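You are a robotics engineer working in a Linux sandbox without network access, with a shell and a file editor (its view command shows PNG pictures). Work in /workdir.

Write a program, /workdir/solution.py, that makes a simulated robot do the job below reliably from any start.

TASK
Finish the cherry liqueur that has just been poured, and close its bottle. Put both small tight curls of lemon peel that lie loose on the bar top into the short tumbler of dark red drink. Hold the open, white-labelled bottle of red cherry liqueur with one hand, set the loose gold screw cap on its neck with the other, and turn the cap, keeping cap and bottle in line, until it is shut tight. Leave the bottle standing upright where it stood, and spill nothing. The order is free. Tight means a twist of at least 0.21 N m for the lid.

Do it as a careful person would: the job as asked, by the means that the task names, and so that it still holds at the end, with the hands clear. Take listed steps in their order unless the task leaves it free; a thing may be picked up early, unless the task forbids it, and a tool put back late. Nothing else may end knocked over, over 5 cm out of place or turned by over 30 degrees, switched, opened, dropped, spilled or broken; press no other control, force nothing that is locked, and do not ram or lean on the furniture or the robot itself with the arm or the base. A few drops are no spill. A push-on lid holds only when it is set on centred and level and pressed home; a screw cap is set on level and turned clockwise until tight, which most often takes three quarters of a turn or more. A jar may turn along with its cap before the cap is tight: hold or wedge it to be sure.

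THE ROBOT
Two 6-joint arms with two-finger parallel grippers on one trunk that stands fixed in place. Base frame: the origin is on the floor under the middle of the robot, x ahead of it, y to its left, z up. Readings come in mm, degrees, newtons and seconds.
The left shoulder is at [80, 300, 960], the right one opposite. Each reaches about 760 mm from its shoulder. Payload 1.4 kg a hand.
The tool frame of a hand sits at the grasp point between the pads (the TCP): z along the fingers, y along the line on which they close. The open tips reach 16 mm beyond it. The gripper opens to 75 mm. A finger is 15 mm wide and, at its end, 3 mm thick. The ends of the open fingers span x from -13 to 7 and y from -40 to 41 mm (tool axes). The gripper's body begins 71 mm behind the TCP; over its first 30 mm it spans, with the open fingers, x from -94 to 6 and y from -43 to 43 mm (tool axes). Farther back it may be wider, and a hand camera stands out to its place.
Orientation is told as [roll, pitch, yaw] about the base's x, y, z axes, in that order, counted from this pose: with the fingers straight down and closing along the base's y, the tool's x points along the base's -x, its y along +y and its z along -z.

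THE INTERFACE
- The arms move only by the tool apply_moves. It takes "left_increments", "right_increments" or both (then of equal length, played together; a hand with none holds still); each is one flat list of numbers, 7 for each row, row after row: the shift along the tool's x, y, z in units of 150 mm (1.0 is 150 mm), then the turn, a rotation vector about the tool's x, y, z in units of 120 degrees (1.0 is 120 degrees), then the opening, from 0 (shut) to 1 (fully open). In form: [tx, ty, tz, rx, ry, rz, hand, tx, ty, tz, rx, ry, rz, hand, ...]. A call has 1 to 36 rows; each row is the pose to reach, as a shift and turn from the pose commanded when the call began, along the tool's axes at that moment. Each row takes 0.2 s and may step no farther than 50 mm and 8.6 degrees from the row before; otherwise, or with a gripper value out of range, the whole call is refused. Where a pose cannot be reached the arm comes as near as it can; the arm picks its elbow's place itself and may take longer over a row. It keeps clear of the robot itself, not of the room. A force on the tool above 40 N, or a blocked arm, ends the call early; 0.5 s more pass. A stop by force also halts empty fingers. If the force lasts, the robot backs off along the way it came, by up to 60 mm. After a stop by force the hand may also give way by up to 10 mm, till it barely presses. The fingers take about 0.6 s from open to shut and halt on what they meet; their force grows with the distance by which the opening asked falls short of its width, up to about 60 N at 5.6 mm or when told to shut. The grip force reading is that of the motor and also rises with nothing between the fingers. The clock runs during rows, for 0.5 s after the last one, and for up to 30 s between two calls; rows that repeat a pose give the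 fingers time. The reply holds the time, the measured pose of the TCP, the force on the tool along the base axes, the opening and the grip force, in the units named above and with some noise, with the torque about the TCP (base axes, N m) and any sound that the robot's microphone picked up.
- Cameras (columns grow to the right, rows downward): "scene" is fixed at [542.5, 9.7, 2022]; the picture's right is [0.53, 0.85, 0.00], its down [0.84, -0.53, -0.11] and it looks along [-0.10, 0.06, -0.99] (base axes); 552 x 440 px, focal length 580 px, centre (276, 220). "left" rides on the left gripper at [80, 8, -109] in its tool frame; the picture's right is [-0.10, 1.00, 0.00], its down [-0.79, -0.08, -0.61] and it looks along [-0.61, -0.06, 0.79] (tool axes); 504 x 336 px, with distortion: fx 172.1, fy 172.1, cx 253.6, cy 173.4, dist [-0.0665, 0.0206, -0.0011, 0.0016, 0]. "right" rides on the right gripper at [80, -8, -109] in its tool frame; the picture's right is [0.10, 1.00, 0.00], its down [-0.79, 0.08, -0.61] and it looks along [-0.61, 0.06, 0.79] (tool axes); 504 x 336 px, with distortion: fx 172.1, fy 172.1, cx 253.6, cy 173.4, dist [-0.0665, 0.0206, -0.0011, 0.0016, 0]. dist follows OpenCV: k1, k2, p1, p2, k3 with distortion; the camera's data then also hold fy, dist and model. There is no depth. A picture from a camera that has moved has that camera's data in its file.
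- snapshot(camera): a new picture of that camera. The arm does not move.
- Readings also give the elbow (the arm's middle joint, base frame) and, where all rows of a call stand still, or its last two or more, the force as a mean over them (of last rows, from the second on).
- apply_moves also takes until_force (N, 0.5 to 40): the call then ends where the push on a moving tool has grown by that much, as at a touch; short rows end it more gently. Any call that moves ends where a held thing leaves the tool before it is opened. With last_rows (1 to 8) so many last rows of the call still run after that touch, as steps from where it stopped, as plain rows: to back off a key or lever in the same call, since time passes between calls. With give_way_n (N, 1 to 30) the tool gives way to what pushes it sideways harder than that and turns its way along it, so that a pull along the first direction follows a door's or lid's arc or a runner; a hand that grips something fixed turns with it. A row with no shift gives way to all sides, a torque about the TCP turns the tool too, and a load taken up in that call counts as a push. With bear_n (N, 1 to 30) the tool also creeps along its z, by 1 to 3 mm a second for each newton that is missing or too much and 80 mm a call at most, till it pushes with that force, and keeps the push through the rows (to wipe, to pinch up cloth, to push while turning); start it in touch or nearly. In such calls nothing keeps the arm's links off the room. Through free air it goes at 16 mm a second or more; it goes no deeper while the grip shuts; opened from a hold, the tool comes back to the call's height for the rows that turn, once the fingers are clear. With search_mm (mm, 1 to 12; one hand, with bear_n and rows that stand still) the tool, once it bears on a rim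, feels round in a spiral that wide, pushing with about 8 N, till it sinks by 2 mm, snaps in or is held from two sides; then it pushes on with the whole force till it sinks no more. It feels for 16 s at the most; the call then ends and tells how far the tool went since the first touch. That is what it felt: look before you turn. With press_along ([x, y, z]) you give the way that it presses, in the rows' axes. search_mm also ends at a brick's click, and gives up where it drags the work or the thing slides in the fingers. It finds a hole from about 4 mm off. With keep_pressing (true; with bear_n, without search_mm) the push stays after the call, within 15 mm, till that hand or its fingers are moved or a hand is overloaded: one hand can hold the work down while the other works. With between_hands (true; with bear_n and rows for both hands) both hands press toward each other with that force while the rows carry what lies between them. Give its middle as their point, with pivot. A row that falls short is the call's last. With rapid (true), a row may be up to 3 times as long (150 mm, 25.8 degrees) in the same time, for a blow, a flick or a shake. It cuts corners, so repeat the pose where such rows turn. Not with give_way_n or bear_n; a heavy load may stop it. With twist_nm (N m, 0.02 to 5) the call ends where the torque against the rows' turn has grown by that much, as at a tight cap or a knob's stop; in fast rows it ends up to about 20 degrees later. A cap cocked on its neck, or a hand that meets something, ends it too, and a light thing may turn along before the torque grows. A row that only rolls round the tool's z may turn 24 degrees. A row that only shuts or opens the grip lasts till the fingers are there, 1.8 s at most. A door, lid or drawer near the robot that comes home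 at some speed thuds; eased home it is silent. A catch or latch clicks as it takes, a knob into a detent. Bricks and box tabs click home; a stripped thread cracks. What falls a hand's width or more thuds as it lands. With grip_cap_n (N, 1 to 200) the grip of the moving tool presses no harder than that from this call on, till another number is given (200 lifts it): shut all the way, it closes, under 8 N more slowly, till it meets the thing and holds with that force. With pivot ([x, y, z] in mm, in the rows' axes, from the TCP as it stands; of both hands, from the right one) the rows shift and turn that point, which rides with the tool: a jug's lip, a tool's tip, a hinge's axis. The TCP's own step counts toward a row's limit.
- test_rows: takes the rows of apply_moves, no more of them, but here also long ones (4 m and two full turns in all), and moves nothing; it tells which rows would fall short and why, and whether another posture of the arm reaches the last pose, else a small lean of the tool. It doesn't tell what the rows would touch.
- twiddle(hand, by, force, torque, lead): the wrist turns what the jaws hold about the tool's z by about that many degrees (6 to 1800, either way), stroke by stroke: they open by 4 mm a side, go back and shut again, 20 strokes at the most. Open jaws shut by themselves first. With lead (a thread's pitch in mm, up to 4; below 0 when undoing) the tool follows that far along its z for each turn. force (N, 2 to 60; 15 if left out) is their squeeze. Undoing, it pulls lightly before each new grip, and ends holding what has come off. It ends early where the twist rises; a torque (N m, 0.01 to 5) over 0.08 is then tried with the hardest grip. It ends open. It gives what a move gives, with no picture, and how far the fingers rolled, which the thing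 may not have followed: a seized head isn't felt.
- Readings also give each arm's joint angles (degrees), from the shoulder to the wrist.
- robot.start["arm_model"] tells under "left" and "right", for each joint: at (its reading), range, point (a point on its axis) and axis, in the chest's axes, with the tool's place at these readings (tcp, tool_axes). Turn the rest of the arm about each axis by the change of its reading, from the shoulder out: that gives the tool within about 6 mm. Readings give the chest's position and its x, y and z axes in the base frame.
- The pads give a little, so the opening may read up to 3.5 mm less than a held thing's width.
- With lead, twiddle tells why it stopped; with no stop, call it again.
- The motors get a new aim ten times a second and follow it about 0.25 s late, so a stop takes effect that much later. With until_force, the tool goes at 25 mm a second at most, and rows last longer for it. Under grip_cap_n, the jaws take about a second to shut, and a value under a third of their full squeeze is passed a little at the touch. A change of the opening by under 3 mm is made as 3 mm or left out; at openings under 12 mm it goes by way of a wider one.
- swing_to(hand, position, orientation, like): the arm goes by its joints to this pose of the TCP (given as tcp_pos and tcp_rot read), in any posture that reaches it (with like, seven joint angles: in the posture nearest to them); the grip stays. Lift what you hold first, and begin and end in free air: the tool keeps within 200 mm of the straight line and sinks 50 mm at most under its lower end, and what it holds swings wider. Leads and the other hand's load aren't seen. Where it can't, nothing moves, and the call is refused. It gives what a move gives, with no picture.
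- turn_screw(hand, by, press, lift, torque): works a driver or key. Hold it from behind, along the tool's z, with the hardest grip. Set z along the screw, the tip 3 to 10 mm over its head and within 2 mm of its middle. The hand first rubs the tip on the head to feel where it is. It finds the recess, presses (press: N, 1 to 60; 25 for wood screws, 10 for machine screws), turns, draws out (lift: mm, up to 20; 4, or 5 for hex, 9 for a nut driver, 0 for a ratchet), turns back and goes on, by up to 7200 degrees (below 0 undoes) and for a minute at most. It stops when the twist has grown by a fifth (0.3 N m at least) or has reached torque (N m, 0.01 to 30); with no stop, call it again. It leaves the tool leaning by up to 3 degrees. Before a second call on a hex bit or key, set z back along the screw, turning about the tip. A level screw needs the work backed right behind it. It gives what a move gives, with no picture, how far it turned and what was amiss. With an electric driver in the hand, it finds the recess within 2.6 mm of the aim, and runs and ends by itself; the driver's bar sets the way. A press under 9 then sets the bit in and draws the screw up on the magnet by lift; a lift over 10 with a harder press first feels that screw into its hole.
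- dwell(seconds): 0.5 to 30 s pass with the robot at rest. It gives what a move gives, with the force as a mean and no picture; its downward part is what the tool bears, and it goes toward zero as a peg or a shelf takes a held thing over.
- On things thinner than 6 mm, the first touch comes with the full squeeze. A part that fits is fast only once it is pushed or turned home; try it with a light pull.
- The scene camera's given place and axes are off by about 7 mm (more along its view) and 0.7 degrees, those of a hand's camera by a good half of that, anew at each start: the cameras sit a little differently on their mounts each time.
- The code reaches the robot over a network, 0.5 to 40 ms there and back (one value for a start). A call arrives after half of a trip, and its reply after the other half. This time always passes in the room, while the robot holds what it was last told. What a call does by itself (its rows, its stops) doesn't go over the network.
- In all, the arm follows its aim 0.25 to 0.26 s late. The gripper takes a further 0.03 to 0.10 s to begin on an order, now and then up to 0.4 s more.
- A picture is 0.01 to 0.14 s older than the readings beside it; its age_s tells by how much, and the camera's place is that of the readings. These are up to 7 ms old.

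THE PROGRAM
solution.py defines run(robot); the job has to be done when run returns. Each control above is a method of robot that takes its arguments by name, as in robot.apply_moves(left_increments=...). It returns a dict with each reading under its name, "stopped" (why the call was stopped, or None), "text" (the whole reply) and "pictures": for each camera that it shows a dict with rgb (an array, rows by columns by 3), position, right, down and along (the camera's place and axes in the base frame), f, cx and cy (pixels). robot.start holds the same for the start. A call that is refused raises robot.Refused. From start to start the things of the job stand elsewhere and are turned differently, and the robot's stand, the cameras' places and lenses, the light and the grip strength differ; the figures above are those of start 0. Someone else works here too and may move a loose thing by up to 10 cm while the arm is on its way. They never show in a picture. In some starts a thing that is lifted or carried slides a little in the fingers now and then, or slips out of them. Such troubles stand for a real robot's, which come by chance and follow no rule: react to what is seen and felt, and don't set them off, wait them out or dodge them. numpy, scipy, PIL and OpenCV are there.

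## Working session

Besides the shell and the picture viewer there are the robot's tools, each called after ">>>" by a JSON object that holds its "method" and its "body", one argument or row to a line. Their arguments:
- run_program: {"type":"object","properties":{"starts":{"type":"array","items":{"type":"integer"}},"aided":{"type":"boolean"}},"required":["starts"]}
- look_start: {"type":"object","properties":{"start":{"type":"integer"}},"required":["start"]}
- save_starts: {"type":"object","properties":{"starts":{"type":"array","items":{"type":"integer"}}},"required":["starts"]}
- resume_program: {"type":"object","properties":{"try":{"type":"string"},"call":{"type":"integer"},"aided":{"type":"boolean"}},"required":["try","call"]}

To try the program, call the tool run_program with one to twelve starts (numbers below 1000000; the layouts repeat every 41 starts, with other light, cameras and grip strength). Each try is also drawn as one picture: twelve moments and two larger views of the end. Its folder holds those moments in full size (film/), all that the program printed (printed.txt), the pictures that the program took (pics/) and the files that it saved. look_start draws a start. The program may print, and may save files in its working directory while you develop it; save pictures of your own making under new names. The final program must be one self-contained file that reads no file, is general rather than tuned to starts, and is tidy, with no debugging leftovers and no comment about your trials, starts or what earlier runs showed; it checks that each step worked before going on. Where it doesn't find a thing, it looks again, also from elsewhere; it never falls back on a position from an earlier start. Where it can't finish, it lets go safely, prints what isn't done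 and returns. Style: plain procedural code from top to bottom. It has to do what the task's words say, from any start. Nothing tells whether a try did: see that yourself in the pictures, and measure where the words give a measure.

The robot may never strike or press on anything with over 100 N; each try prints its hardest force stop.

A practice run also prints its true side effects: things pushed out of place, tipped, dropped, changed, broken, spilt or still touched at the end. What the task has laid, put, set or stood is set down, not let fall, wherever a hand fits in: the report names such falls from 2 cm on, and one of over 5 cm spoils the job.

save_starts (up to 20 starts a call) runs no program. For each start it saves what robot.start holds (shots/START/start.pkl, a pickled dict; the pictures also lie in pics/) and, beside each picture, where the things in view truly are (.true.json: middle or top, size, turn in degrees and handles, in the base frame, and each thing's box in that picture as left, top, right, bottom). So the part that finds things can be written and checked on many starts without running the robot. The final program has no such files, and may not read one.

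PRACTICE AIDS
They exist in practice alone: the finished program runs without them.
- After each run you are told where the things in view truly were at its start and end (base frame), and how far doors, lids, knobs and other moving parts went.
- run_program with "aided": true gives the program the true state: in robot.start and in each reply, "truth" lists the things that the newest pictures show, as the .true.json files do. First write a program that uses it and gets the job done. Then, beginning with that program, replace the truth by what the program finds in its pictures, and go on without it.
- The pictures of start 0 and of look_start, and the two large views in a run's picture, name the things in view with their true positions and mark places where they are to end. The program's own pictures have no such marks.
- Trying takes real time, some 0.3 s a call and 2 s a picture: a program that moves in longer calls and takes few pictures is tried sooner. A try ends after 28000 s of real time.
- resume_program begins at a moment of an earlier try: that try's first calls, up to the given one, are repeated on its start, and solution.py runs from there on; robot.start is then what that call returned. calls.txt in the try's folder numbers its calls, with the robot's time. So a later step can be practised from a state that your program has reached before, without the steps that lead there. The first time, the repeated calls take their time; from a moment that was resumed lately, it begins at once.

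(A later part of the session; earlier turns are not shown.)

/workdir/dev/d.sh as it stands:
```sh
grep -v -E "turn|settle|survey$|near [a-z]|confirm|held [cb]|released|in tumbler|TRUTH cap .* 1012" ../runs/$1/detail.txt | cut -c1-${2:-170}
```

```bash
cd /workdir/dev; cat p8_*.py
```

```text
# ------------------------------------------------------------ picking, placing

def move(hand, path, step=40.0):
    stopped = follow(hand, path, step)
    require(not stopped, f"the {hand} hand was stopped: {stopped}")


def come_near(plan):
    """Go to the start of a planned approach."""
    require(plan is not NO_PLAN, "no way was found for the hand")
    world["last_goal"] = plan["hand"], plan["path"][-1]
    require(travel(plan["hand"], plan["path"][0]), f"the {plan['hand']} hand did not get through")


def reach(plan):
    """Follow a planned approach and settle at its end."""
    come_near(plan)
    hand = plan["hand"]
    arms[hand]["way_out"] = tool_pose(hand, plan["path"][0])[0]
    move(hand, plan["path"], step=12)
    require(not settle(hand, plan["path"][-1]), f"the {hand} hand met something")


def withdraw(hand):
    """Take the hand back out of the place where it has been working."""
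    goal, arms[hand]["way_out"] = arms[hand]["way_out"], None
    if goal is not None:
        path = straight(hand, goal)
        path = path[np.logical_and.accumulate(in_range(hand, path))]
        if len(path):
            follow(hand, path, step=15)


def leave_neck(hand):
    """Open the fingers that hold the neck, or the cap on it, and draw them back where there is most room."""
    release(hand, NECK_OPENING)
    place, axes = tool_pose(hand, aimed_joints(hand))
    slopes = np.array([0.0, 25, 50, 75])
    goals = place - 65 * (turn(2, heading(axes[:, 2])) @ turn(1, slopes))[..., 0]
    paths = solve_joints(hand, np.linspace(place, goals, 5, axis=1)[:, 1:], axes)
    best, _ = choose(hand, paths, 0.02 * slopes, NECK_OPENING, -50, 30)
    arms[hand]["way_out"] = goals[best or 0]
    withdraw(hand)


def width(hand):
    return world["reply"][hand + "_gripper_width"]


def holds(hand):
    """Whether the fingers are as far apart as their load should keep them."""
    _, least, most = GRIPS[arms[hand]["load"].split()[0]]
    return least < width(hand) < most


def grasp(hand, name, force=None):
    arms[hand]["load"] = name
    set_grip(hand, 0, force or GRIPS[name.split()[0]][0])
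    require(holds(hand), f"the fingers missed the {name}")


def release(hand, opening):
    set_grip(hand, opening)
    arms[hand]["load"] = arms[hand]["source"] = None


def pick(hand, name, planner):
    """Take up a curl or the cap as planner(place) finds best, going by a last look from close by."""
    plan = planner(world["things"][name])
    require(plan is not NO_PLAN, f"the {name} is out of reach")
    set_grip(hand, plan["opening"])
    if plan["pitch"] < 60:
        come_near(plan)
    else:
        goal = plan_look(hand, name, plan["yaw"])
        require(goal is not None and travel(hand, goal), f"there is no room to look at the {name}")
    world["tag"] = "near " + name
    place = locate(name, take_view(hand))
    require(place is not None, f"the {name} is no longer where it was")
    places, axes = tool_pose(hand, plan["path"])
    path = solve_joints(hand, places + place - world["things"][name], axes)
    world["things"][name] = place
    if in_range(hand, path).all():
        plan = {**plan, "path": path}
    else:
        plan = cheapest([planner(place), {**plan, "cost": 1000}])
    reach(plan)
    grasp(hand, name)
    note(hand, "held " + name)
    arms[hand]["source"] = plan, world["things"].pop(name)
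    move(hand, [plan["path"][-2]], step=10)
    shake(hand, plan["path"][-2])    # a poor hold gives way here, just over the bar
    require(holds(hand), f"the {name} slipped out of the fingers")
    withdraw(hand)
    require(holds(hand), f"the {name} slipped out of the fingers")


def put(plan, spot):
    reach(plan)
    hand = plan["hand"]
    name = arms[hand]["load"]
    require(holds(hand), f"the {name} slipped out of the fingers")
    release(hand, plan["opening"])
    world["things"][name] = spot
    withdraw(hand)


def relay(plan, name):
    """Move a small thing to the planned spot, where it is easier to take."""
    hand = plan["hand"]
    park(OTHER[hand])
    if name == "cap":
        pick(hand, name, lambda place: plan_pinch(hand, name, place, [plan["pitch"]]))
        put(plan_pinch(hand, name, plan["spot"], [plan["pitch"]]), plan["spot"])
    else:
        pick(hand, name, lambda place: plan_curl_pinch(hand, name, place))
        put(plan_pinch(hand, name, plan["spot"]), plan["spot"])


def let_go():
    """Put back what the hands still carry, open them and draw them out of the work."""
    for hand in sorted(HANDS, key=lambda hand: arms[hand]["load"] == "bottle"):
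        arm = arms[hand]
        if arm["load"] and arm["source"] and holds(hand):
            withdraw(hand)
            put(*arm["source"])
        elif arm["load"] and not arm["source"] and true_pose(hand)[0][2] > BAR_Z + 150:
            leave_neck(hand)
        else:
            if arm["load"]:
                release(hand, CURL_OPENING)
            withdraw(hand)


# ------------------------------------------------------------------ the curls

def loose_curls():
    return [name for name in world["things"] if name.startswith("curl")]


def plan_curl(name):
    """The pinch on a curl by a hand that also reaches the tumbler, or else a move to a better spot."""
    releases = {hand: plan_release(hand, 34, ignore=(OTHER[hand],))["cost"] for hand in HANDS}

    def best_pinch(place):
        pinches = [plan_curl_pinch(hand, name, place, ignore=(OTHER[hand],)) for hand in HANDS if releases[hand] < np.inf]
        return cheapest([{**pinch, "cost": pinch["cost"] + releases[pinch["hand"]]}
                         for pinch in pinches if pinch is not NO_PLAN])

    direct = best_pinch(world["things"][name])
    return direct if direct is not NO_PLAN else plan_relay(name, (60, 110), best_pinch)


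def rake(name):
    """Roll a curl nearer under the shut fingers, stroke by stroke, till it can be pinched well."""
    plan = cheapest([plan_rake(hand, name) for hand in HANDS])
    require(plan is not NO_PLAN, "a curl is out of reach")
    hand = plan["hand"]
    park(OTHER[hand])
    set_grip(hand, 0, GRIPS["curl"][0])
    for _ in range(MOST_STROKES):
        come_near(plan_rake(hand, name))
        world["tag"] = "rake"
        world["curl_axes"][name], place = fit_curl([take_view(hand)], world["things"][name])
        require(length(place - world["things"][name]) < 45, "the curl is no longer where it was")
        world["things"][name] = place
        if plan_curl_pinch(hand, name, place)["cost"] < 20:
            break
        plan = plan_rake(hand, name)
        require(plan is not NO_PLAN, "a curl is out of reach")
        start, axes = tool_pose(hand, plan["path"][-1])
        above = solve_joints(hand, start + 11 * UP, axes)
        reach({**plan, "path": [*plan["path"][:-1], above]})
        rolled = (start + axes @ FINGERTIP - place) @ direction(plan["yaw"]) - 4
        end = start - rolled * (direction(plan["yaw"]) + axes[:, 2])
        stroke = np.vstack([np.linspace(start + 9 * UP, start - 4 * UP, 7), np.linspace(start - 4 * UP, end + UP, 20)])
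        arms[hand]["way_out"] = end + 35 * UP
        move(hand, solve_joints(hand, stroke, axes) + aimed_joints(hand) - above + rocking(np.full(27, 0.3)))
        withdraw(hand)
        world["things"][name] = place - rolled * direction(plan["yaw"])


def add_curl(hand, name):
    park(OTHER[hand])
    pick(hand, name, lambda place: plan_curl_pinch(hand, name, place))
    plan = plan_release(hand, width(hand) + 10)
    come_near(plan)
    confirm("tumbler", OTHER[hand])
    require(holds(hand), "the curl slipped out of the fingers")
    world["curls_added"] += 1
    reach(plan)
    note(hand, "in tumbler")
    release(hand, plan["opening"])
    shake(hand, aimed_joints(hand))
    withdraw(hand)
    note(hand, "released")


def add_curls():
    require(loose_curls(), "a curl is not in sight")
    while loose_curls():
        plan = cheapest([{**plan_curl(name), "name": name} for name in loose_curls()])
        if plan["cost"] == np.inf:
            return rake(plan["name"])
        if "spot" in plan:
            return relay(plan, plan["name"])
        add_curl(plan["hand"], plan["name"])


# ----------------------------------------------------------------- the bottle

def take_neck(plan):
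    require(plan is not NO_PLAN, "the bottle cannot be held")
    hand = plan["hand"]
    park(OTHER[hand])
    set_grip(hand, NECK_OPENING)
    come_near(plan)
    confirm("bottle", OTHER[hand])
    reach(plan)
    grasp(hand, "bottle")


def carry_bottle(spot, twist):
    """Lift the bottle a little and stand it on spot, turned by about twist.

    The soft arm is aimed as much higher as the weight pulls it down. It must not come
    to rest so far from its aim, so the whole way is one call.
    """
    start = world["things"]["bottle"]
    plan = cheapest([plan_carry(hand, spot, twist) for hand in HANDS])
    take_neck(plan)
    hand, yaws = plan["hand"], (plan["yaw"], plan["end_yaw"])
    if world["home"] is None:
        world["home"] = start
    rows = np.arange(1, 35)
    borne = np.clip(np.minimum(rows, 34 - rows) / 6, 0, 1)
    share = np.clip((rows - 7) / 19, 0, 1)
    line = carry_line(hand, carry_way(start, spot, plan["bulge"], share), np.interp(share, (0, 1), yaws),
                      plan["pitch"] + CARRY_TILT * borne, CARRY_LIFT * borne)
    trim = aimed_joints(hand) - plan["path"][-1]
    move(hand, line + trim + sag(hand, line, BOTTLE_WEIGHT * borne[:, None]) + rocking(0.5 * borne), step=45)
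    require(holds(hand), "the bottle slipped out of the fingers")
    shake(hand, aimed_joints(hand))
    world["things"]["bottle"] = spot
    world["bottle_turn"] += yaws[1] - yaws[0]
    leave_neck(hand)


def return_bottle():
    carry_bottle(world["home"], -world["bottle_turn"])
```

```bash
cd /workdir/dev; cat p9_*.py
```

```text
# -------------------------------------------------------------------- the cap

def cap_middle(hand):
    place, axes = true_pose(hand)
    return place + axes @ CAP_POINT


def seat_cap(hand, neck, yaw, pitch):
    """Lower the cap onto the rim and feel round in a spiral till it sinks. Returns the neck's place."""
    def pose(place, height):
        return turning_poses(hand, place, yaw, pitch, height)

    require(not settle(hand, pose(neck, RIM_HEIGHT + 8), 1.0), "the cap met something")
    trim = aimed_joints(hand) - pose(neck, RIM_HEIGHT + 8)
    move(hand, pose(neck, RIM_HEIGHT + np.linspace(8, -11, 20)) + trim + rocking(np.full(20, 0.6)))
    for part in np.arange(1, 181).reshape(-1, 12) / 36:
        if cap_middle(hand)[2] < BAR_Z + RIM_HEIGHT - 3.5:
            break
        spiral = neck + (3.6 * np.sqrt(part) + 1.2 * part)[:, None] * direction(560 * part ** 0.75)
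        move(hand, pose(spiral, RIM_HEIGHT - 11 - 2 * part) + trim + rocking(np.full(12, 0.6)))
    require(cap_middle(hand)[2] < BAR_Z + RIM_HEIGHT - 3.5, "the cap did not find the neck")
    for _ in range(3):
        shake(hand, pose(neck, SEATED_HEIGHT - 6) + trim)
        neck = at_height(cap_middle(hand), 0)
    require(holds(hand) and abs(cap_middle(hand)[2] - BAR_Z - SEATED_HEIGHT) < 5, "the cap does not sit on the neck")
    arms[hand]["source"] = None
    return neck


def twist_between(turner):
    """The clockwise twist that the turner puts on the cap and the other hand bears."""
    reply = world["reply"]
    return (reply[turner + "_moment"][2] - reply[OTHER[turner] + "_moment"][2]) / 2


def tighten_cap(hand, neck, yaws, pitch):
    """Turn the cap stroke by stroke, till it has withstood the full twist in two grips running."""
    def pose(yaw, height):
        return turning_poses(hand, neck, yaw, pitch, height)

    free, tight_grips, turned = [], 0, 0.0
    while tight_grips < 2:
        require(turned < 1000, "the cap turns without getting tight")
        release(hand, CAP_OPENING - 8)
        move(hand, pose(np.linspace(heading(true_pose(hand)[1][:, 2]), yaws[0], 8), SEATED_HEIGHT))
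        settle(hand, pose(yaws[0], SEATED_HEIGHT - 1))
        trim = aimed_joints(hand) - pose(yaws[0], SEATED_HEIGHT - 1)
        grasp(hand, "cap", force=200)
        hard = 0
        for yaw in np.arange(yaws[0] - 10, yaws[-1] - 1, -10):
            move(hand, pose(np.linspace(yaw + 10, yaw, 4)[1:], SEATED_HEIGHT - 4) + trim)
            require(holds(hand) and holds(OTHER[hand]), "a hand lost its hold")
            turned += 10
            if len(free) < 6:
                free.append(twist_between(hand))
            twist = twist_between(hand) - np.median(free)
            hard = hard + 1 + (twist > 1.4 * TIGHT_TWIST) if twist > TIGHT_TWIST else 0
            trace(hand, turned)
            if hard >= 2:
                break
        tight_grips = tight_grips + 1 if hard >= 2 else 0
    world["tight"] = True


def screw_cap_on(station):
    """Hold the bottle where it stands, and with the other hand set the cap on and screw it down."""
    turner, holder, pitch = station["turner"], OTHER[station["turner"]], station["pitch"]
    take_neck(station["hold"])
    neck, yaws = station["place"], station["yaws"]
    if "cap" in world["things"]:
        pick(turner, "cap", lambda place: plan_side_grip(turner, place, pitch))
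        yaw, slope = grid(yaws, (60, 30, 10))
        plan = plan_approach(turner, at_height(neck, HOVER_HEIGHT), CAP_POINT, (yaw, pitch, 0, slope),
                             0.05 * np.abs(yaw - bearing(turner, neck)) - 0.04 * slope, 32, 5, 12, distance=50.0)
        reach(plan)
        note(turner, "hover")
        require(holds(turner), "the cap slipped out of the fingers")
        neck = seat_cap(turner, neck, plan["yaw"], pitch)
    else:
        yaw, slope = grid(yaws, (60, 30, 10))
        set_grip(turner, CAP_OPENING)
        reach(plan_approach(turner, at_height(neck, SEATED_HEIGHT), CAP_POINT, (yaw, pitch, 0, slope),
                            0.1 * np.abs(yaw - np.median(yaws)), CAP_OPENING, 3, 10))
    tighten_cap(turner, neck, yaws, pitch)
    leave_neck(turner)
    leave_neck(holder)


def close_bottle():
    require("cap" in world["things"] or world["capped"], "the cap is not in sight")
    station = plan_capping()
    require(station is not NO_PLAN, "no way was found to cap the bottle")
    if station["place"] is not world["things"]["bottle"]:
        return carry_bottle(station["place"], 0)
    fetch = plan_cap_fetch(station)
    if "spot" in fetch:
        relay(fetch, "cap")
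    screw_cap_on(station)


# -------------------------------------------------------------------- the job

def look_round():
    for hand in HANDS:
        park(hand)
        set_grip(hand, FULL_OPENING)
    views = survey()
    if not world["calibrated"]:
        learn_cameras(views)
    find_things(views)


def undone():
    """The steps that are still to do by the last look round, each with what is amiss."""
    steps = {}
    if loose_curls() or world["curls_added"] < 2 or not world["afloat"]:
        steps[add_curls] = "the curls are not both in the drink"
    if not (world["capped"] and world["tight"]):
        steps[close_bottle] = "the cap is not on tight"
    if world["home"] is not None and length(world["things"]["bottle"] - world["home"]) > 20:
        steps[return_bottle] = "the bottle is not back in its place"
    return steps


def attempt(step):
    """Run a step and tell whether it went through; if not, note the pose at which it failed."""
    world["last_goal"] = None
    try:
        step()
        return True
    except (RuntimeError, ValueError, world["robot"].Refused) as trouble:
        print("Trouble:", trouble)
        if world["last_goal"] is not None:
            hand, pose = world["last_goal"]
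            arms[hand]["setbacks"].append(pose)
        return False


def run(robot):
    begin(robot)
    world["bar_heading"], world["bar_edge"] = find_bar(make_view("scene", robot.start["pictures"]["scene"]))
    for hand in HANDS:
        leave_start(hand)
    tried = []
    for _ in range(MOST_ROUNDS):
        if attempt(let_go) and attempt(look_round):
            steps = [step for step in undone() if tried.count(step) < MOST_TRIES]
            if not steps:
                break
            tried.append(steps[0])
            attempt(steps[0])
    attempt(let_go)
    print("Not done: " + "; ".join(undone().values()) if undone() else "Done.")
```

```bash
cd /workdir/dev; cat p1_*.py p2_*.py
```

```text
"""Put two lemon curls into the tumbler and screw the cap onto the liqueur bottle.

Lengths are in mm, angles in degrees, places in the robot's base frame.
"""
import cv2
import numpy as np
from scipy.optimize import least_squares
from scipy.spatial.transform import Rotation

# The robot.
HANDS = ("left", "right")
CAMERAS = HANDS + ("scene",)
SIDE = {"left": 1.0, "right": -1.0}
OTHER = {"left": "right", "right": "left"}
JOINT_LOW = np.array([-140.0, -65, 22, -84, 10, -112])
JOINT_HIGH = np.array([160.0, 112, 168, 84, 170, 112])
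FINGERS_DOWN = np.diag([-1.0, 1.0, -1.0])
WRIST_TO_TCP = np.array([44.0, 0.0, 166.25])
FULL_OPENING = 75.0
CAMERA_PLACE = np.array([80.0, 8.0, -109.0])
CAMERA_TILT = 37.7
# Edges of the left gripper as its camera sees them: both ends, and the way from dark to light.
FINGER_EDGES = np.array([[[8.9, 37.5, -50], [8.9, 37.5, -5], [0, -1, 0]],
                         [[8.9, 56.7, -50], [8.9, 44.6, -22], [0, 1, 0]],
                         [[8.9, 40.4, -14], [8.9, 39.9, 8], [0, 1, 0]],
                         [[-36.7, 37.5, -30], [-10.2, 37.5, 10], [0, -1, 0]]])
BODY_EDGE = np.array([[[-0.5, -17, -71], [-0.5, 0, -71], [-0.7, 0, 0.7]]])
GRIPPER_EDGES = np.vstack([FINGER_EDGES, FINGER_EDGES * [1, -1, 1], BODY_EDGE, BODY_EDGE])
GRIPPER_MIDDLE = np.array([0.0, 0.0, -35.0])
DITHER = np.array([0.5, 1.1, -1.3, 1.2, 0.7, 0.7])
STIFFNESS = np.array([80, 80, 80, 11.4, 10.3, 10])    # of the joints, in N m per radian
# Likely size and mean of a hand camera's errors: its arm's six joint offsets, the TCP's
# error in the first posture, and the camera's shift and turn on its mount.
ERROR_SPREAD = np.array([0.4, 0.25, 0.3, 2.3, 1.5, 2.3, 1.6, 1.6, 1.6, 1.9, 2.1, 3.8, 0.32, 0.2, 0.2])
ERROR_MEAN = np.array([0, 0, 0, 0, 0, 0, -1.0, 0, 0, 0, -0.5, 0.8, 0.5, 0, 0])

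# The bar and the things on it. Profiles are (height over the bar, radius).
BAR_Z = 920.0
STRIP_DEPTH = 280.0
BOTTLE_PROFILE = np.array([[0, 36], [105, 36], [120, 34.5], [135, 30], [160, 20.5],
                           [182, 13.5], [195, 12.5], [253, 12.5]])
BOTTLE_HEIGHT = 253.0
BOTTLE_WEIGHT = 6.0    # N
TUMBLER_PROFILE = np.array([[0, 36.5], [92, 38.5]])
TUMBLER_HEIGHT = 92.0
DRINK_HEIGHT = 26.5
CAP_RADIUS = 16.0
CAP_HEIGHT = 22.0
CURL_RADIUS = 8.0
UP = np.array([0.0, 0.0, 1.0])

# Grips: the point of the tool where the thing sits, and how wide the fingers open for it.
PINCH_POINT = np.array([0.5, 0.0, 7.0])
FINGERTIP = np.array([0.0, 0.0, 16.0])
CAP_POINT = np.array([0.0, 0.0, 2.0])
NECK_POINT = np.array([0.0, 0.0, 4.0])
CURL_OPENING = 44.0
CAP_OPENING = 54.0
NECK_OPENING = 60.0
NECK_GRIP_HEIGHT = 190.0
CARRY_LIFT = 14.0
CARRY_TILT = 2.5
# Heights of the cap's middle: over the neck, on its rim, and slipped over it.
HOVER_HEIGHT = 277.0
RIM_HEIGHT = 264.0
SEATED_HEIGHT = 249.0
TIGHT_TWIST = 0.21    # N m
# How poorly a curl is held, by the angle from the fingers' closing line to its axis.
CURL_GRIP_COST = np.array([[0, 50], [10, 22], [18, 7], [30, 3], [42, 5], [50, 12], [57, 20], [65, 40], [75, 14],
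                           [85, 2], [95, 0], [105, 2], [115, 13], [125, 40], [140, 50], [150, 28], [158, 28],
                           [168, 50]])
# A picture scores over this for a glass that is there, and under it for one that is not.
GLASS_SCORE = {"bottle": 1.5, "tumbler": 1.2}
# For each thing the squeeze in N, and the least and greatest width of a good grip.
GRIPS = {"curl": (4, 10, 36), "cap": (30, 28, 35), "bottle": (200, 18, 34)}

# Poses for the survey (see front_pose), and how much they vary when it is repeated.
SURVEY = np.array([[-70, 190, 45, 50, 15], [0, 150, -15, 25, -30], [130, 290, 30, 38, 15],
                   [210, 250, -15, 45, -20], [200, 150, 15, 40, 0], [90, 150, 20, 70, 0]])
SURVEY_PLAY = np.array([50, 30, 12, 8, 10])

MOST_TRIES = 6
MOST_ROUNDS = 20
MOST_STROKES = 10

arms = {}    # per hand: commanded joints, opening, calibration
world = {}   # the robot, its last reply, the bar's edge and the things found


# ---------------------------------------------------------------- kinematics

def turn(axis, angle):
    """Rotation matrices about axis 0, 1 or 2."""
    angle = np.radians(angle)
    matrix = np.zeros(np.shape(angle) + (3, 3))
    i, j = (axis + 1) % 3, (axis + 2) % 3
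    matrix[..., axis, axis] = 1
    matrix[..., i, i] = matrix[..., j, j] = np.cos(angle)
    matrix[..., j, i] = np.sin(angle)
    matrix[..., i, j] = -np.sin(angle)
    return matrix


def aim(yaw, pitch, roll=0.0):
    """Tool axes with the fingers raised by pitch from straight down, toward yaw."""
    return turn(2, yaw) @ turn(1, -np.asarray(pitch)) @ FINGERS_DOWN @ turn(2, roll)


def rotation_vector(matrix):
    return Rotation.from_matrix(matrix).as_rotvec(degrees=True)


def heading(vector):
    return np.degrees(np.arctan2(vector[..., 1], vector[..., 0]))


def direction(angle):
    return turn(2, angle)[..., 0]


def length(vector):
    return np.linalg.norm(vector, axis=-1)


def at_height(place, height):
    """The point over place at this height over the bar."""
    return np.asarray(place) * [1, 1, 0] + UP * (BAR_Z + np.asarray(height)[..., None])


def arm_base(hand):
    return np.array([60.0, 300.0 * SIDE[hand], 960.0]) + arms[hand]["shift"]


def bearing(hand, place):
    return heading(place - arm_base(hand))


def chain(hand, joints):
    """TCP, tool axes and centres of the links' bulk for joint angles (..., 6)."""
    q = np.moveaxis(joints, -1, 0)
    swing = turn(2, -SIDE[hand] * q[0])
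    shoulder = arm_base(hand) + 20 * swing[..., 0]
    elbow = shoulder + 264 * (swing @ turn(1, q[1]))[..., 2]
    forearm = swing @ turn(1, q[1] + q[2])
    crank = elbow - 60 * forearm[..., 0]
    knuckle = crank + 245 * forearm[..., 2]
    link = swing @ turn(1, q[1] + q[2] + q[3])
    wrist = knuckle + 74 * link[..., 2]
    axes = link @ turn(0, SIDE[hand] * (90 - q[4])) @ turn(2, -SIDE[hand] * q[5])
    bulk = [shoulder + (elbow - shoulder) * k for k in (0.55, 0.78, 1)]
    bulk += [crank + (knuckle - crank) * k for k in np.linspace(0, 1, 6)]
    bulk += [(knuckle + wrist) / 2, wrist, wrist - 55 * link[..., 0]]
    return wrist + axes @ WRIST_TO_TCP, axes, np.stack(bulk, -2)


def tool_pose(hand, joints):
    return chain(hand, joints)[:2]


def solve_joints(hand, place, axes):
    """Joint angles for tool poses; NaN where the arm is too short."""
    wrist = place - axes @ WRIST_TO_TCP - arm_base(hand)
    swing = heading(wrist)
    local = turn(2, -swing) @ axes
    bend = -np.degrees(np.arcsin(np.clip(local[..., 1, 2], -1, 1)))
    pitch = (np.degrees(np.arctan2(local[..., 0, 2], local[..., 2, 2])) + 60) % 360 - 60
    roll = heading((turn(0, -bend) @ turn(1, -pitch) @ local)[..., 0])
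    out = length(wrist[..., :2]) - 20 - 74 * np.sin(np.radians(pitch))
    high = wrist[..., 2] - 74 * np.cos(np.radians(pitch))
    forearm = np.hypot(245, 60)
    cosine = (out ** 2 + high ** 2 - 264 ** 2 - forearm ** 2) / (2 * 264 * forearm)
    fold = np.arccos(np.where(np.abs(cosine) <= 1, cosine, np.nan))
    shoulder = np.degrees(np.arctan2(out, high)
                          - np.arctan2(forearm * np.sin(fold), 264 + forearm * cosine))
    elbow = np.degrees(fold + np.arctan2(60, 245))
    side = SIDE[hand]
    return np.stack([-side * swing, shoulder, elbow, pitch - shoulder - elbow,
                     90 - side * bend, -side * roll], -1)


def in_range(hand, joints):
    read = joints - arms[hand]["offset"]
    return ((read >= JOINT_LOW) & (read <= JOINT_HIGH)).all(-1)


def flex(joints):
    """How far the joints give under the arm's own weight, unseen by the motors."""
    upper, fore, link = np.moveaxis(np.radians(np.cumsum(joints[..., 1:4], -1)), -1, 0)
    bend, none = np.radians(joints[..., 4]), np.zeros_like(link)
    return np.stack([none, 0.21 * np.sin(upper) + 0.05 * np.sin(fore), 0.21 * np.sin(fore),
                     0.5 * np.sin(link), -0.28 * np.cos(bend) * np.cos(link), none], -1)


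def motor_pose(hand, joints):
    """The tool's pose as the robot reckons it for these joint angles."""
    return tool_pose(hand, joints - flex(joints))


def sag(hand, joints, weight):
    """How far the joints give way under a weight at the TCP."""
    nudged = tool_pose(hand, joints[..., None, :] + 0.1 * np.eye(6))[0]
    levers = (nudged[..., 2] - tool_pose(hand, joints)[0][..., 2:]) / np.radians(0.1) / 1000
    return np.degrees(weight * levers / STIFFNESS)


def read_joints(hand):
    """The joints' angles but for their offsets, from the TCP reading, which is finer than their own."""
    reply = world["reply"]
    axes = Rotation.from_euler("xyz", reply[hand + "_tcp_rot"], degrees=True).as_matrix()
    joints = solve_joints(hand, reply[hand + "_tcp_pos"] + arms[hand]["shift"], axes @ FINGERS_DOWN)
    coarse = np.delete(reply[hand + "_joint angles"], 2)
    joints = joints if np.abs(joints - coarse).max() < 1 else coarse
    return joints + flex(joints)


def true_joints(hand):
    return read_joints(hand) + arms[hand]["offset"]


def true_pose(hand):
    return tool_pose(hand, true_joints(hand))


def aimed_joints(hand):
    return arms[hand]["command"] + arms[hand]["offset"]


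# ----------------------------------------------------------------- clearance

def finger_points(opening):
    """Points on the outline of both fingers, in tool axes."""
    points = []
    for z, top in ((15, -4), (6, -10), (-4, -18), (-17, -29), (-30, -41), (-44, -59), (-58, -92)):
        thickness = 3 + (15 - z) * 0.27
        for side in (-1, 1):
            inner, outer = side * opening / 2, side * (opening / 2 + thickness)
            points += [[6, inner, z], [6, outer, z], [top, inner, z],
                       [(top + 6) / 2, (inner + outer) / 2, z]]
    return np.array(points)


def arm_spheres(hand, joints, opening):
    """Centres and radii of spheres that stand for the arm; the fingers come first."""
    place, axes, bulk = chain(hand, joints)
    fingers = finger_points(opening)
    body = [[x, y, z, 8] for x in (-86, -58, -30, -2) for y in (-35, -12, 12, 35) for z in (-72, -93)]
    body += [[-44, 0, z, 33] for z in (-110, -135)]
    body += [[x, 0, -114, 7] for x in (5, 25, 45, 62)] + [[83, 8 * SIDE[hand], -112, 19]]
    body = np.array(body, float)
    local = np.vstack([fingers, body[:, :3]])
    centres = place[..., None, :] + local @ np.swapaxes(axes, -1, -2)
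    radii = np.concatenate([np.zeros(len(fingers)), body[:, 3], np.full(bulk.shape[-2], 40.0)])
    return np.concatenate([centres, bulk], -2), radii


def corner_distance(a, b):
    """Signed distance to the quadrant a < 0, b < 0."""
    return np.hypot(np.maximum(a, 0), np.maximum(b, 0)) + np.minimum(np.maximum(a, b), 0)


def depth_on_bar(place):
    return place @ direction(world["bar_heading"]) - world["bar_edge"]


def thing_distance(name, place, points):
    radial = length(points[..., :2] - place[:2])
    height = points[..., 2] - BAR_Z
    if name == "bottle":
        return corner_distance(radial - np.interp(height, *BOTTLE_PROFILE.T), height - BOTTLE_HEIGHT - 4)
    if name == "tumbler":
        wall = np.abs(radial - np.interp(height, *TUMBLER_PROFILE.T)) - 1.5
        return np.minimum(corner_distance(wall, height - TUMBLER_HEIGHT),
                          corner_distance(radial - 35, height - DRINK_HEIGHT))
    return corner_distance(radial - CAP_RADIUS, height - CAP_HEIGHT)


def clearance(hand, joints, opening, ignore=(), things=None, partner=None):
    """Least distance of the arm from the room, the things, the other arm and its own first axis.

    ignore names things to leave out; "bar" in it lets the fingers alone touch the bar.
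    partner gives the other arm's joints in place of its present ones.
    """
    points, radii = arm_spheres(hand, joints, opening)
    depth, height = depth_on_bar(points), points[..., 2] - BAR_Z
    gap = corner_distance(-depth, height)
    if "bar" in ignore:
        gap[..., radii == 0] = np.inf
    gap = np.minimum(gap, corner_distance(world["free_depth"] - depth, height - 310))
    gap = np.minimum(gap, corner_distance(points[..., 0] - 205, height + 10))
    gap = np.minimum(gap, length(points[..., :2]) - 70)
    for name, place in (world["things"] if things is None else things).items():
        if name not in ignore:
            gap = np.minimum(gap, thing_distance(name, place, points))
    wrist_out = ((points[..., -2, :] - arm_base(hand)) * direction(-SIDE[hand] * joints[..., 0])).sum(-1)
    gap = np.minimum((gap - radii).min(-1), wrist_out - 45)
    other = OTHER[hand]
    if other not in ignore:
        theirs, their_radii = arm_spheres(other, aimed_joints(other) if partner is None else partner,
                                          arms[other]["opening"])
        square = (points ** 2).sum(-1)[..., None] + (theirs ** 2).sum(-1) - 2 * points @ theirs.T
        apart = (np.sqrt(np.maximum(square, 0)) - their_radii).min(-1) - radii
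        gap = np.minimum(gap, apart.min(-1) - 10)
    return gap


# -------------------------------------------------------------------- motion

def spaced(hand, path, step):
    """The joint path after its first point, cut into rows of at most step."""
    rows = []
    for start, end in zip(path[:-1], path[1:]):
        places, axes = tool_pose(hand, np.linspace(start, end, 9))
        turned = length(rotation_vector(np.swapaxes(axes[:-1], 1, 2) @ axes[1:])).max()
        count = 8 * max(length(np.diff(places, axis=0)).max() / step, turned / 7.5)
        rows += list(np.linspace(start, end, int(count) + 2)[1:])
    return np.array(rows)


def follow(hand, path, step=40.0, **options):
    """Move through true joint angles. Returns the reason if the move was stopped."""
    arm = arms[hand]
    if not np.isfinite(path).all():
        return "out of reach"
    rows = spaced(hand, np.vstack([arm["command"], np.asarray(path) - arm["offset"]]), step)
    for first in range(0, len(rows), 36):
        part = rows[first:first + 36]
        origin, frame = motor_pose(hand, arm["command"])
        places, axes = motor_pose(hand, part)
        increments = np.column_stack([(places - origin) @ frame / 150,
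                                      rotation_vector(frame.T @ axes) / 120,
                                      np.full(len(part), arm["asked"] / FULL_OPENING)])
        world["reply"] = world["robot"].apply_moves(
            **{hand + "_increments": increments.ravel().tolist()}, **options)
        arm["command"] = part[-1]
        if world["reply"]["stopped"] or "out of reach" in world["reply"]["text"]:
            arm["command"] = read_joints(hand)
            return world["reply"]["stopped"] or "out of reach"
    return None


def rocking(sizes):
    """Swings to and fro that keep the joints from sticking, one row for each size."""
    return (sizes * (-1) ** np.arange(len(sizes)))[:, None] * DITHER


def shake(hand, joints):
    """Rock the joints about their aim, less and less, so that friction lets them settle there."""
    return follow(hand, joints + rocking(np.append(np.linspace(1.3, 0.3, 14), 0)))


def settle(hand, joints, tolerance=1.5):
    """Bring the arm truly to joints, making up for its friction and sag."""
    goal, target = tool_pose(hand, joints)[0], joints
    for _ in range(3):
        stopped = shake(hand, target)
        if stopped or length(true_pose(hand)[0] - goal) < tolerance:
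            return stopped
        target = target + np.clip(0.6 * (joints - true_joints(hand)), -1, 1)
    return None


def straight(hand, place, axes=None):
    """Joint path that takes the TCP to place on a straight line."""
    origin, frame = tool_pose(hand, aimed_joints(hand))
    swing = np.zeros(3) if axes is None else rotation_vector(frame.T @ axes)
    share = np.linspace(0, 1, 2 + int(max(length(place - origin) / 25, length(swing) / 7)))[1:, None]
    return solve_joints(hand, origin + share * (place - origin),
                        frame @ Rotation.from_rotvec(share * swing, degrees=True).as_matrix())


def set_grip(hand, opening, force=None):
    """Open or shut the fingers and return the width that they reach."""
    arms[hand]["asked"] = opening
    follow(hand, [aimed_joints(hand)], **({} if force is None else {"grip_cap_n": force}))
    arms[hand]["opening"] = world["reply"][hand + "_gripper_width"]
    return arms[hand]["opening"]


def begin(robot):
    world.update(robot=robot, reply=robot.start, things={}, curl_axes={}, free_depth=0.0, deepest=STRIP_DEPTH + 25, calibrated=False,
                 errors={camera: ERROR_MEAN * (camera in HANDS) for camera in CAMERAS},
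                 surveys=0, last_goal=None, curls_added=0, afloat=False, capped=False, tight=False, home=None, bottle_turn=0.0)
    for hand in HANDS:
        arms[hand] = {"offset": np.zeros(6), "shift": np.zeros(3),
                      "asked": FULL_OPENING, "opening": FULL_OPENING,
                      "load": None, "source": None, "way_out": None, "setbacks": []}
        arms[hand]["command"] = arms[hand]["first_joints"] = read_joints(hand)
        arms[hand]["first_place"] = true_pose(hand)[0]


# ------------------------------------------------------------------- cameras

def project(view, points):
    """Pixel columns and rows of points; NaN for those behind the camera or far off its axis."""
    local = (points - view["place"]) @ view["axes"].T
    ahead = np.where(local[..., 2] > 0.4 * length(local), local[..., 2], np.nan)
    x, y = local[..., 0] / ahead, local[..., 1] / ahead
    k1, k2, p1, p2, k3 = view["distortion"]
    square = x * x + y * y
    scale = 1 + square * (k1 + square * (k2 + square * k3))
    bent = np.stack([x * scale + 2 * p1 * x * y + p2 * (square + 2 * x * x),
                     y * scale + 2 * p2 * x * y + p1 * (square + 2 * y * y)], -1)
    return bent * np.diag(view["lens"])[:2] + view["lens"][:2, 2]


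def camera_rays(view, pixels):
    """Unit rays through pixels, in the camera's axes."""
    flat = cv2.undistortPointsIter(np.asarray(pixels, float).reshape(-1, 1, 2), view["lens"],
                                   view["distortion"], None, None, (3, 20, 1e-9)).reshape(-1, 2)
    rays = np.column_stack([flat, np.ones(len(flat))])
    return rays / length(rays)[:, None]


def sample(image, pixels):
    """The image's values at pixels; NaN outside it."""
    flat = np.nan_to_num(pixels.reshape(-1, 2), nan=-9.0).astype(np.float32)
    padded = np.pad(flat, ((0, -len(flat) % 1024), (0, 0))).reshape(-1, 1024, 2)
    values = cv2.remap(image, padded, None, cv2.INTER_LINEAR, borderValue=(np.nan,) * 4)
    return values.reshape(-1, *image.shape[2:])[:len(flat)].reshape(*pixels.shape[:-1], *image.shape[2:])


def values_at(view, image, points):
    return sample(image, project(view, points))


def balanced(rgb):
    """The picture without its colour cast; most of the room is grey."""
    tint = np.median(((rgb + 2) / (rgb[..., 1:2] + 2)).reshape(-1, 3), axis=0)
    return np.minimum(rgb * (tint.max() / tint), 255) * (tint[1] / tint.max())


def make_view(camera, picture):
    rough = np.array([picture["right"], picture["down"], picture["along"]], float)
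    lens = np.array([[picture["f"], 0, picture["cx"] - 0.5],
                     [0, picture.get("fy", picture["f"]), picture["cy"] - 0.5], [0, 0, 1]])
    view = {"camera": camera, "rgb": balanced(np.asarray(picture["rgb"], np.float32)), "lens": lens,
            "distortion": np.array(picture.get("dist", np.zeros(5)), float),
            "place": np.array(picture["position"], float),
            "axes": Rotation.from_matrix(rough).as_matrix()}
    view["shade"] = np.log(view["rgb"].mean(-1) + 12)
    return view


def find_mat(views, angles, distances, gaps):
    """Heading and distance of the bar's front edge, told by the pale mat behind the dark strip."""
    scores = np.zeros((len(angles), len(distances)))
    for row, angle in enumerate(angles):
        normal = direction(angle)
        line = (BAR_Z * UP + (distances + STRIP_DEPTH)[:, None, None] * normal
                + np.arange(-900.0, 900, 15)[:, None] * direction(angle + 90))
        steps = [values_at(view, view["shade"], line + gap * normal)
                 - values_at(view, view["shade"], line - gap * normal) for view in views for gap in gaps]
        scores[row] = np.nansum(np.clip(steps, -1, 1), axis=(0, 2))
    row, column = np.unravel_index(scores.argmax(), scores.shape)
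    return angles[row], distances[column]


def find_bar(view):
    angle, distance = find_mat([view], np.arange(-70, 70, 2.0), np.arange(170, 720, 10.0), (20, 60))
    return find_mat([view], angle + np.arange(-3, 3, 0.25), distance + np.arange(-25, 25, 1.0), (3, 6))
```

```bash
cd /workdir/dev; sh d.sh 043_start120 | head -80; echo ------; sh d.sh 043_start121 | head -60
```

```text
[35 45]   found {'bottle': [583.0, 137.0, 920.0], 'tumbler': [659.0, -11.0, 920.0], 'cap': [600.0, 251.0, 920.0], 'curl 1': [690.0, -223.0, 920.0], 'curl 2': [514.0, 19.0
[39 55]   locate curl 2 left err [515.8  17.9 920. ] old [514.1  18.5 920. ]
[43 65]   grasp curl 2 left w 15.2 F 5.8 tcp [512.   17.9 935.4]
[51 74]   evidence tumbler ['0.00', '0.00', '0.00']
[53 76]   evidence tumbler ['0.93']
[68 109]   locate curl 1 right err [ 685.1 -222.   920. ] old [ 690.1 -223.   920. ]
[74 125]   grasp curl 1 right w 22.3 F 13.6 tcp [ 682.6 -221.6  934.1]
[82 133]   evidence tumbler ['0.95', '0.00', '0.90']
[122 190]   found {'bottle': [583.0, 138.0, 920.0], 'tumbler': [659.0, -10.0, 920.0], 'cap': [599.0, 252.0, 920.0]} capped False
[126 199]   locate cap left err [594.8 250.4 920. ] old [599.4 252.  920. ]
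[132 214]   grasp cap left w 30.8 F 28.8 tcp [592.1 250.1 936.2]
[147 239]   evidence bottle ['0.00', '0.00', '0.87']
[151 247]   grasp bottle right w 26.2 F 50.1 tcp [ 582.7  135.7 1109.7]
[154 251]   locate cap left err [529.5 233.1 920. ] old [530.3 234.  920. ]
[158 261]   grasp cap left w 30.8 F 28.3 tcp [528.2 233.2 931.2]
[167 283] hover
[187 343] Trouble: the cap did not find the neck
[228 411]   found {'bottle': [583.0, 138.0, 920.0], 'tumbler': [659.0, -11.0, 920.0], 'cap': [534.0, 233.0, 920.0]} capped False
[234 420]   evidence bottle ['0.00', '0.00', '0.80']
[240 435]   grasp bottle right w 27.6 F 49.9 tcp [ 583.2  134.1 1107.4]
[243 439]   locate cap left err [529.8 232.  920. ] old [533.6 232.6 920. ]
[247 450]   grasp cap left w 30.6 F 28.5 tcp [528.5 233.2 931. ]
[255 468] hover
[266 503]   seated 10 calls, shift [-0.8 -1.8  0. ] height 247.71385740852133
[266 503] seated
[271 511]   grasp cap left w 30.6 F 49.8 tcp [ 580.7  136.7 1168.5]
[282 530]   grasp cap left w 30.6 F 50.0 tcp [ 580.   136.6 1167.6]
[294 554]   grasp cap left w 30.6 F 49.9 tcp [ 579.4  137.5 1168.2]
[306 577]   grasp cap left w 30.6 F 50.0 tcp [ 580.7  138.3 1166.1]
[318 601]   grasp cap left w 30.6 F 49.7 tcp [ 580.1  137.9 1168.5]
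[327 617]   grasp cap left w 30.4 F 50.5 tcp [ 581.   137.2 1168.3]
[363 668]   found {'bottle': [582.0, 139.0, 920.0], 'tumbler': [659.0, -11.0, 920.0]} capped True
[363 668] Done.
------
[35 47]   found {'bottle': [518.0, -34.0, 920.0], 'tumbler': [674.0, -133.0, 920.0], 'cap': [502.0, 151.0, 920.0], 'curl 1': [442.0, -140.0, 920.0], 'curl 2': [431.0, -42
[39 55]   locate curl 1 right err [ 440.8 -138.1  920. ] old [ 442.5 -140.3  920. ]
[44 69]   grasp curl 1 right w 15.0 F 6.3 tcp [ 439.4 -139.2  935.7]
[52 78]   evidence tumbler ['0.00', '0.00', '1.23']
[66 105]   locate curl 2 right err [432.8 -41.8 920. ] old [431.4 -42.3 920. ]
[72 122]   STOP right stopped in row 1 (right hand): the held thing left the tool; the comma F [-1.3, -0.8, 0.0] q [ 42.1  22.4  92.5  37.4 120.6  44.9]
[72 122]   grasp curl 2 right w 11.5 F 0.1 tcp [429.5 -40.9 935.9]
[75 126] Trouble: the curl 2 slipped out of the fingers
[108 171]   found {'bottle': [519.0, -34.0, 920.0], 'tumbler': [672.0, -130.0, 920.0], 'cap': [503.0, 150.0, 920.0], 'curl 1': [408.0, -42.0, 920.0]} capped False
[112 180]   locate curl 1 right err [410.6 -40.7 920. ] old [408. -42. 920.]
[118 197]   grasp curl 1 right w 22.4 F 4.0 tcp [407.7 -40.6 936.3]
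[126 207]   evidence tumbler ['0.00', '0.00', '1.10']
[166 266]   found {'bottle': [518.0, -34.0, 920.0], 'tumbler': [679.0, -128.0, 920.0], 'cap': [502.0, 151.0, 920.0]} capped False
[170 274]   locate cap left err [496.2 150.  920. ] old [501.8 150.9 920. ]
[176 290]   grasp cap left w 30.7 F 27.5 tcp [492.7 151.4 936.8]
[192 319]   evidence bottle ['0.00', '0.00', '0.00']
[194 322]   evidence bottle ['1.29']
[201 339]   grasp bottle left w 26.6 F 57.7 tcp [ 517.5  -29.3 1110.2]
[204 345]   locate cap right err [439.7  -5.1 920. ] old [433.   -7.9 920. ]
[209 359]   grasp cap right w 30.4 F 28.9 tcp [438.2  -6.1 931.6]
[217 380] hover
[226 408]   seated 8 calls, shift [ 2.9 -0.9  0. ] height 247.15648161693048
[226 408] seated
[233 425]   grasp cap right w 30.4 F 58.3 tcp [ 519.1  -36.6 1168.8]
[246 449]   grasp cap right w 30.1 F 58.8 tcp [ 519.6  -36.  1166.4]
[259 473]   grasp cap right w 30.4 F 58.2 tcp [ 518.9  -36.  1167.1]
[272 498]   grasp cap right w 30.7 F 57.5 tcp [ 518.7  -36.6 1165.4]
[284 521]   grasp cap right w 30.4 F 58.4 tcp [ 518.3  -37.  1169.7]
[320 575]   found {'bottle': [518.0, -34.0, 920.0], 'tumbler': [680.0, -129.0, 920.0]} capped True
[320 575] Done.
```

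```bash
cd /workdir/dev; cat dbg.py; grep -n -A30 "grasp cap left w 30.8 F 28.3" ../runs/043_start120/detail.txt | cut -c1-260; ls ../runs/043_start120 ../runs/043_start120/pics | head -80
```

```text
# ======== DEBUG
import pickle, time
np.set_printoptions(suppress=True, precision=1, linewidth=220)
NAMES = {'liqueur bottle': 'bottle', 'tumbler': 'tumbler', 'lid': 'cap', 'lemon twist': 'curl'}
LOG = []; CALLS = [0]; LAST = {}; DETAIL = open('detail.txt', 'w')
def say(*a): print(f"[{CALLS[0]} {world['reply']['clock']:.0f}]", *a, file=DETAIL, flush=True)
plain_print = print
SAID = set()
def print(*a, **k):
    if 'file' in k or str(a) not in SAID: plain_print(*a, **k)
    SAID.add(str(a))
    if 'file' not in k: say(*a)
def truths(r):
    T = {}
    for x in r.get('truth', []):
        if x['name'] in NAMES: T.setdefault(NAMES[x['name']], []).append(np.array(x['centre'] + [x['yaw'], x['tilt']]))
    return T
def truth_now(camera='scene'): return truths(world['robot'].snapshot(camera=camera))
class Counting:
    def __init__(s, robot): s.robot = robot; s.start = robot.start; s.Refused = robot.Refused; s.last = None
    def apply_moves(s, **k): CALLS[0] += 1; return s.robot.apply_moves(**k)
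    def dwell(s, **k): CALLS[0] += 1; return s.robot.dwell(**k)
    def snapshot(s, **k):
        CALLS[0] += 1; s.last = s.robot.snapshot(**k)
        for n, L in truths(s.last).items():
            for t in L:
                old = LAST.setdefault(n, [])
                if not old or min(length((t - o)[:3]) + 0.5 * abs(t[4] - o[4]) for o in old) > 5:
                    say('   TRUTH', n, t); old.append(t)
        return s.last
def keep(view, **k):
    v = {a: b for a, b in view.items() if a in ('camera', 'lens', 'distortion', 'place', 'axes', 'arms', 'openings', 'mount')}
    v['rgb'] = view['rgb'].astype(np.uint8)
    v['state'] = pickle.dumps((arms, {a: b for a, b in world.items() if a not in ('robot', 'reply')}))
    v.update(k, call=CALLS[0])
    with open('log.pkl', 'ab') as f: pickle.dump(v, f)
plain_view = take_view
def take_view(camera):
    v = plain_view(camera); v['truth'] = truths(world['robot'].last); keep(v, tag=world.get('tag', ''), truth=v['truth']); return v
def tagged(f, tag):
    def g(*a, **k):
        world['tag'] = tag(*a); say(world['tag'])
        try: return f(*a, **k)
        finally: world['tag'] = ''
    return g
survey = tagged(survey, lambda *a: 'survey'); confirm = tagged(confirm, lambda n, w: 'confirm ' + n)
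note = tagged(lambda hand, tag: take_view(hand), lambda h, t: t)
def nearest(name, p):
    T = LAST.get(name.split()[0], [])
    return (p - min(T[-9:], key=lambda t: length((t[:3] - p)[:2]))[:3])[:2] if T and p is not None else p
plain_locate = locate
def locate(name, view, *a):
    p = plain_locate(name, view, *a); say('  locate', name, view['camera'], 'err', nearest(name, p), 'old', nearest(name, world['things'][name])); return p
plain_find = find_things
def find_things(views):
    plain_find(views); say('  found', {n: nearest(n, p).round().tolist() for n, p in world['things'].items()}, 'capped', world['capped'])
plain_evidence = glass_evidence
def glass_evidence(name, views, place):
    if len(views) <= 3: say('  evidence', name, ['%.2f' % plain_evidence(name, [v], place) for v in views])
    return plain_evidence(name, views, place)
plain_grasp = grasp
def grasp(hand, name, **k):
    try: plain_grasp(hand, name, **k)
    finally: say('  grasp', name, hand, 'w', width(hand), 'F', world['reply'][hand + '_gripper_force'], 'tcp', true_pose(hand)[0])
plain_follow = follow
def follow(hand, path, step=40.0, **options):
    r = plain_follow(hand, path, step, **options)
    if r: say('  STOP', hand, r[:70], 'F', world['reply'][hand + '_force'], 'q', read_joints(hand))
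    return r
plain_settle = settle; plain_shake = shake; ERRS = []
def shake(hand, joints):
    r = plain_shake(hand, joints); ERRS.append((joints, true_joints(hand))); return r
def settle(hand, joints, *a):
    ERRS.clear(); r = plain_settle(hand, joints, *a); g = tool_pose(hand, joints)[0]
    say('    settle', hand, 'q', joints.round(), *[tool_pose(hand, q)[0] - g for _, q in ERRS])
    with open('settle.pkl', 'ab') as f: pickle.dump((hand, joints, list(ERRS)), f)
    return r
plain_seat = seat_cap
def seat_cap(hand, neck, *a):
    c = CALLS[0]; n = plain_seat(hand, neck, *a); say('  seated', CALLS[0] - c, 'calls, shift', n - neck, 'height', cap_middle(hand)[2] - 920); note(hand, 'seated'); return n
def trace(hand, turned):
    r = world['reply']; say('    turn', turned, 'M %.2f %.2f' % (r[hand + '_moment'][2], r[OTHER[hand] + '_moment'][2]), width(hand), cap_middle(hand))
plain_run = run
def run(robot): plain_run(Counting(robot))
def resume(robot, run, call):
    f = open(f'/workdir/runs/{run}/log.pkl', 'rb')
    while True:
        v = pickle.load(f)
        if v['call'] == call: break
    a, w = pickle.loads(v['state']); arms.update(a); world.update(w, robot=Counting(robot)); CALLS[0] = call; world['reply'] = world['robot'].dwell(seconds=0.5)
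35:[158 261]   grasp cap left w 30.8 F 28.3 tcp [528.2 233.2 931.2]
36-[158 261] held cap
37-[167 283]     settle left q [16. 11. 78. 11. 90.  0.] [ 0.7  1.5 -2.5] [ 0.7  0.1 -1.4] [-0.3 -0.5 -0.5]
38-[167 283] hover
39-[171 294]     settle left q [16. 11. 80. 10. 90.  0.] [ 0.3  0.1 -2.7] [-1.2 -0.2  1. ] [ 1.  -0.2 -1. ]
40-[187 343] Trouble: the cap did not find the neck
41-[193 361]     settle left q [  7.  15. 141. -56.  90.   0.] [ 0.9 -0.1  2.9] [ 1.4 -0.8  2.7] [0.7 0.3 2.9]
42-[201 377] survey
43-[228 411]   found {'bottle': [583.0, 138.0, 920.0], 'tumbler': [659.0, -11.0, 920.0], 'cap': [534.0, 233.0, 920.0]} capped False
44-[231 420] confirm bottle
45-[234 420]   evidence bottle ['0.00', '0.00', '0.80']
46-[239 434]     settle right q [ 28.  61.  40. -27.  40.  12.] [ 0.6 -0.2 -3.7] [-1.7  0.4  1.9] [ 0.5  0.1 -2.4]
47-[240 435]   grasp bottle right w 27.6 F 49.9 tcp [ 583.2  134.1 1107.4]
48-[243 439]   locate cap left err [529.8 232.  920. ] old [533.6 232.6 920. ]
49-[246 448]     settle left q [  7.  15. 141. -56.  90.   0.] [ 0.5  0.8 -0.5]
50-[247 450]   grasp cap left w 30.6 F 28.5 tcp [528.5 233.2 931. ]
51-[247 450] held cap
52-[255 468]     settle left q [ 9. 14. 74. 13. 63. -5.] [ 1.  -0.3 -4.3] [-0.3  0.5 -0.7]
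53-[255 468] hover
54-[259 479]     settle left q [ 9. 14. 75. 12. 63. -5.] [ 0.1  0.7 -1.9] [-0.6 -0.3 -1. ] [ 0.5 -0.3 -2.3]
55-[266 503]   seated 10 calls, shift [-0.8 -1.8  0. ] height 247.71385740852133
56-[266 503] seated
57-[270 510]     settle left q [ 21.  11.  85.   4. 104.   3.] [-0.  -0.2  0.3]
58-[271 511]   grasp cap left w 30.6 F 49.8 tcp [ 580.7  136.7 1168.5]
59-[272 512]     turn 10.0 M 0.12 -0.05 30.6 [ 584.3  137.9 1168.3]
60-[273 513]     turn 20.0 M 0.09 -0.01 30.6 [ 582.5  137.4 1168. ]
61-[274 514]     turn 30.0 M 0.12 -0.07 30.6 [ 581.7  138.2 1167.6]
62-[275 516]     turn 40.0 M 0.13 -0.06 30.6 [ 582.2  137.9 1167.7]
63-[276 517]     turn 50.0 M 0.11 -0.07 30.6 [ 581.7  137.2 1167.5]
64-[277 518]     turn 60.0 M 0.14 -0.09 30.6 [ 581.2  137.2 1167.2]
65-[281 529]     settle left q [ 21.  11.  85.   4. 104.   3.] [ 0.6  0.5 -1.8] [-0.8 -0.6 -0.6]
../runs/043_start120:
calls.txt
detail.txt
film
film.png
log.pkl
pics
printed.txt
settle.pkl
solution.py

../runs/043_start120/pics:
000_left.json
000_left.png
000_right.json
000_right.png
000_scene.json
000_scene.png
012_left.json
012_left.png
014_left.json
014_left.png
017_left.json
017_left.png
019_left.json
019_left.png
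021_left.json
021_left.png
024_left.json
024_left.png
027_right.json
027_right.png
030_right.json
030_right.png
032_right.json
032_right.png
034_right.json
034_right.png
037_right.json
037_right.png
039_right.json
039_right.png
041_scene.json
041_scene.png
046_left.json
046_left.png
053_left.json
053_left.png
059_left.json
059_left.png
060_right.json
060_right.png
061_scene.json
061_scene.png
063_right.json
063_right.png
073_left.json
073_left.png
078_left.json
078_left.png
083_right.json
083_right.png
092_right.json
092_right.png
099_left.json
099_left.png
100_right.json
100_right.png
101_scene.json
101_scene.png
107_right.json
107_right.png
112_right.json
112_right.png
119_left.json
119_left.png
121_left.json
121_left.png
124_left.json
124_left.png
```

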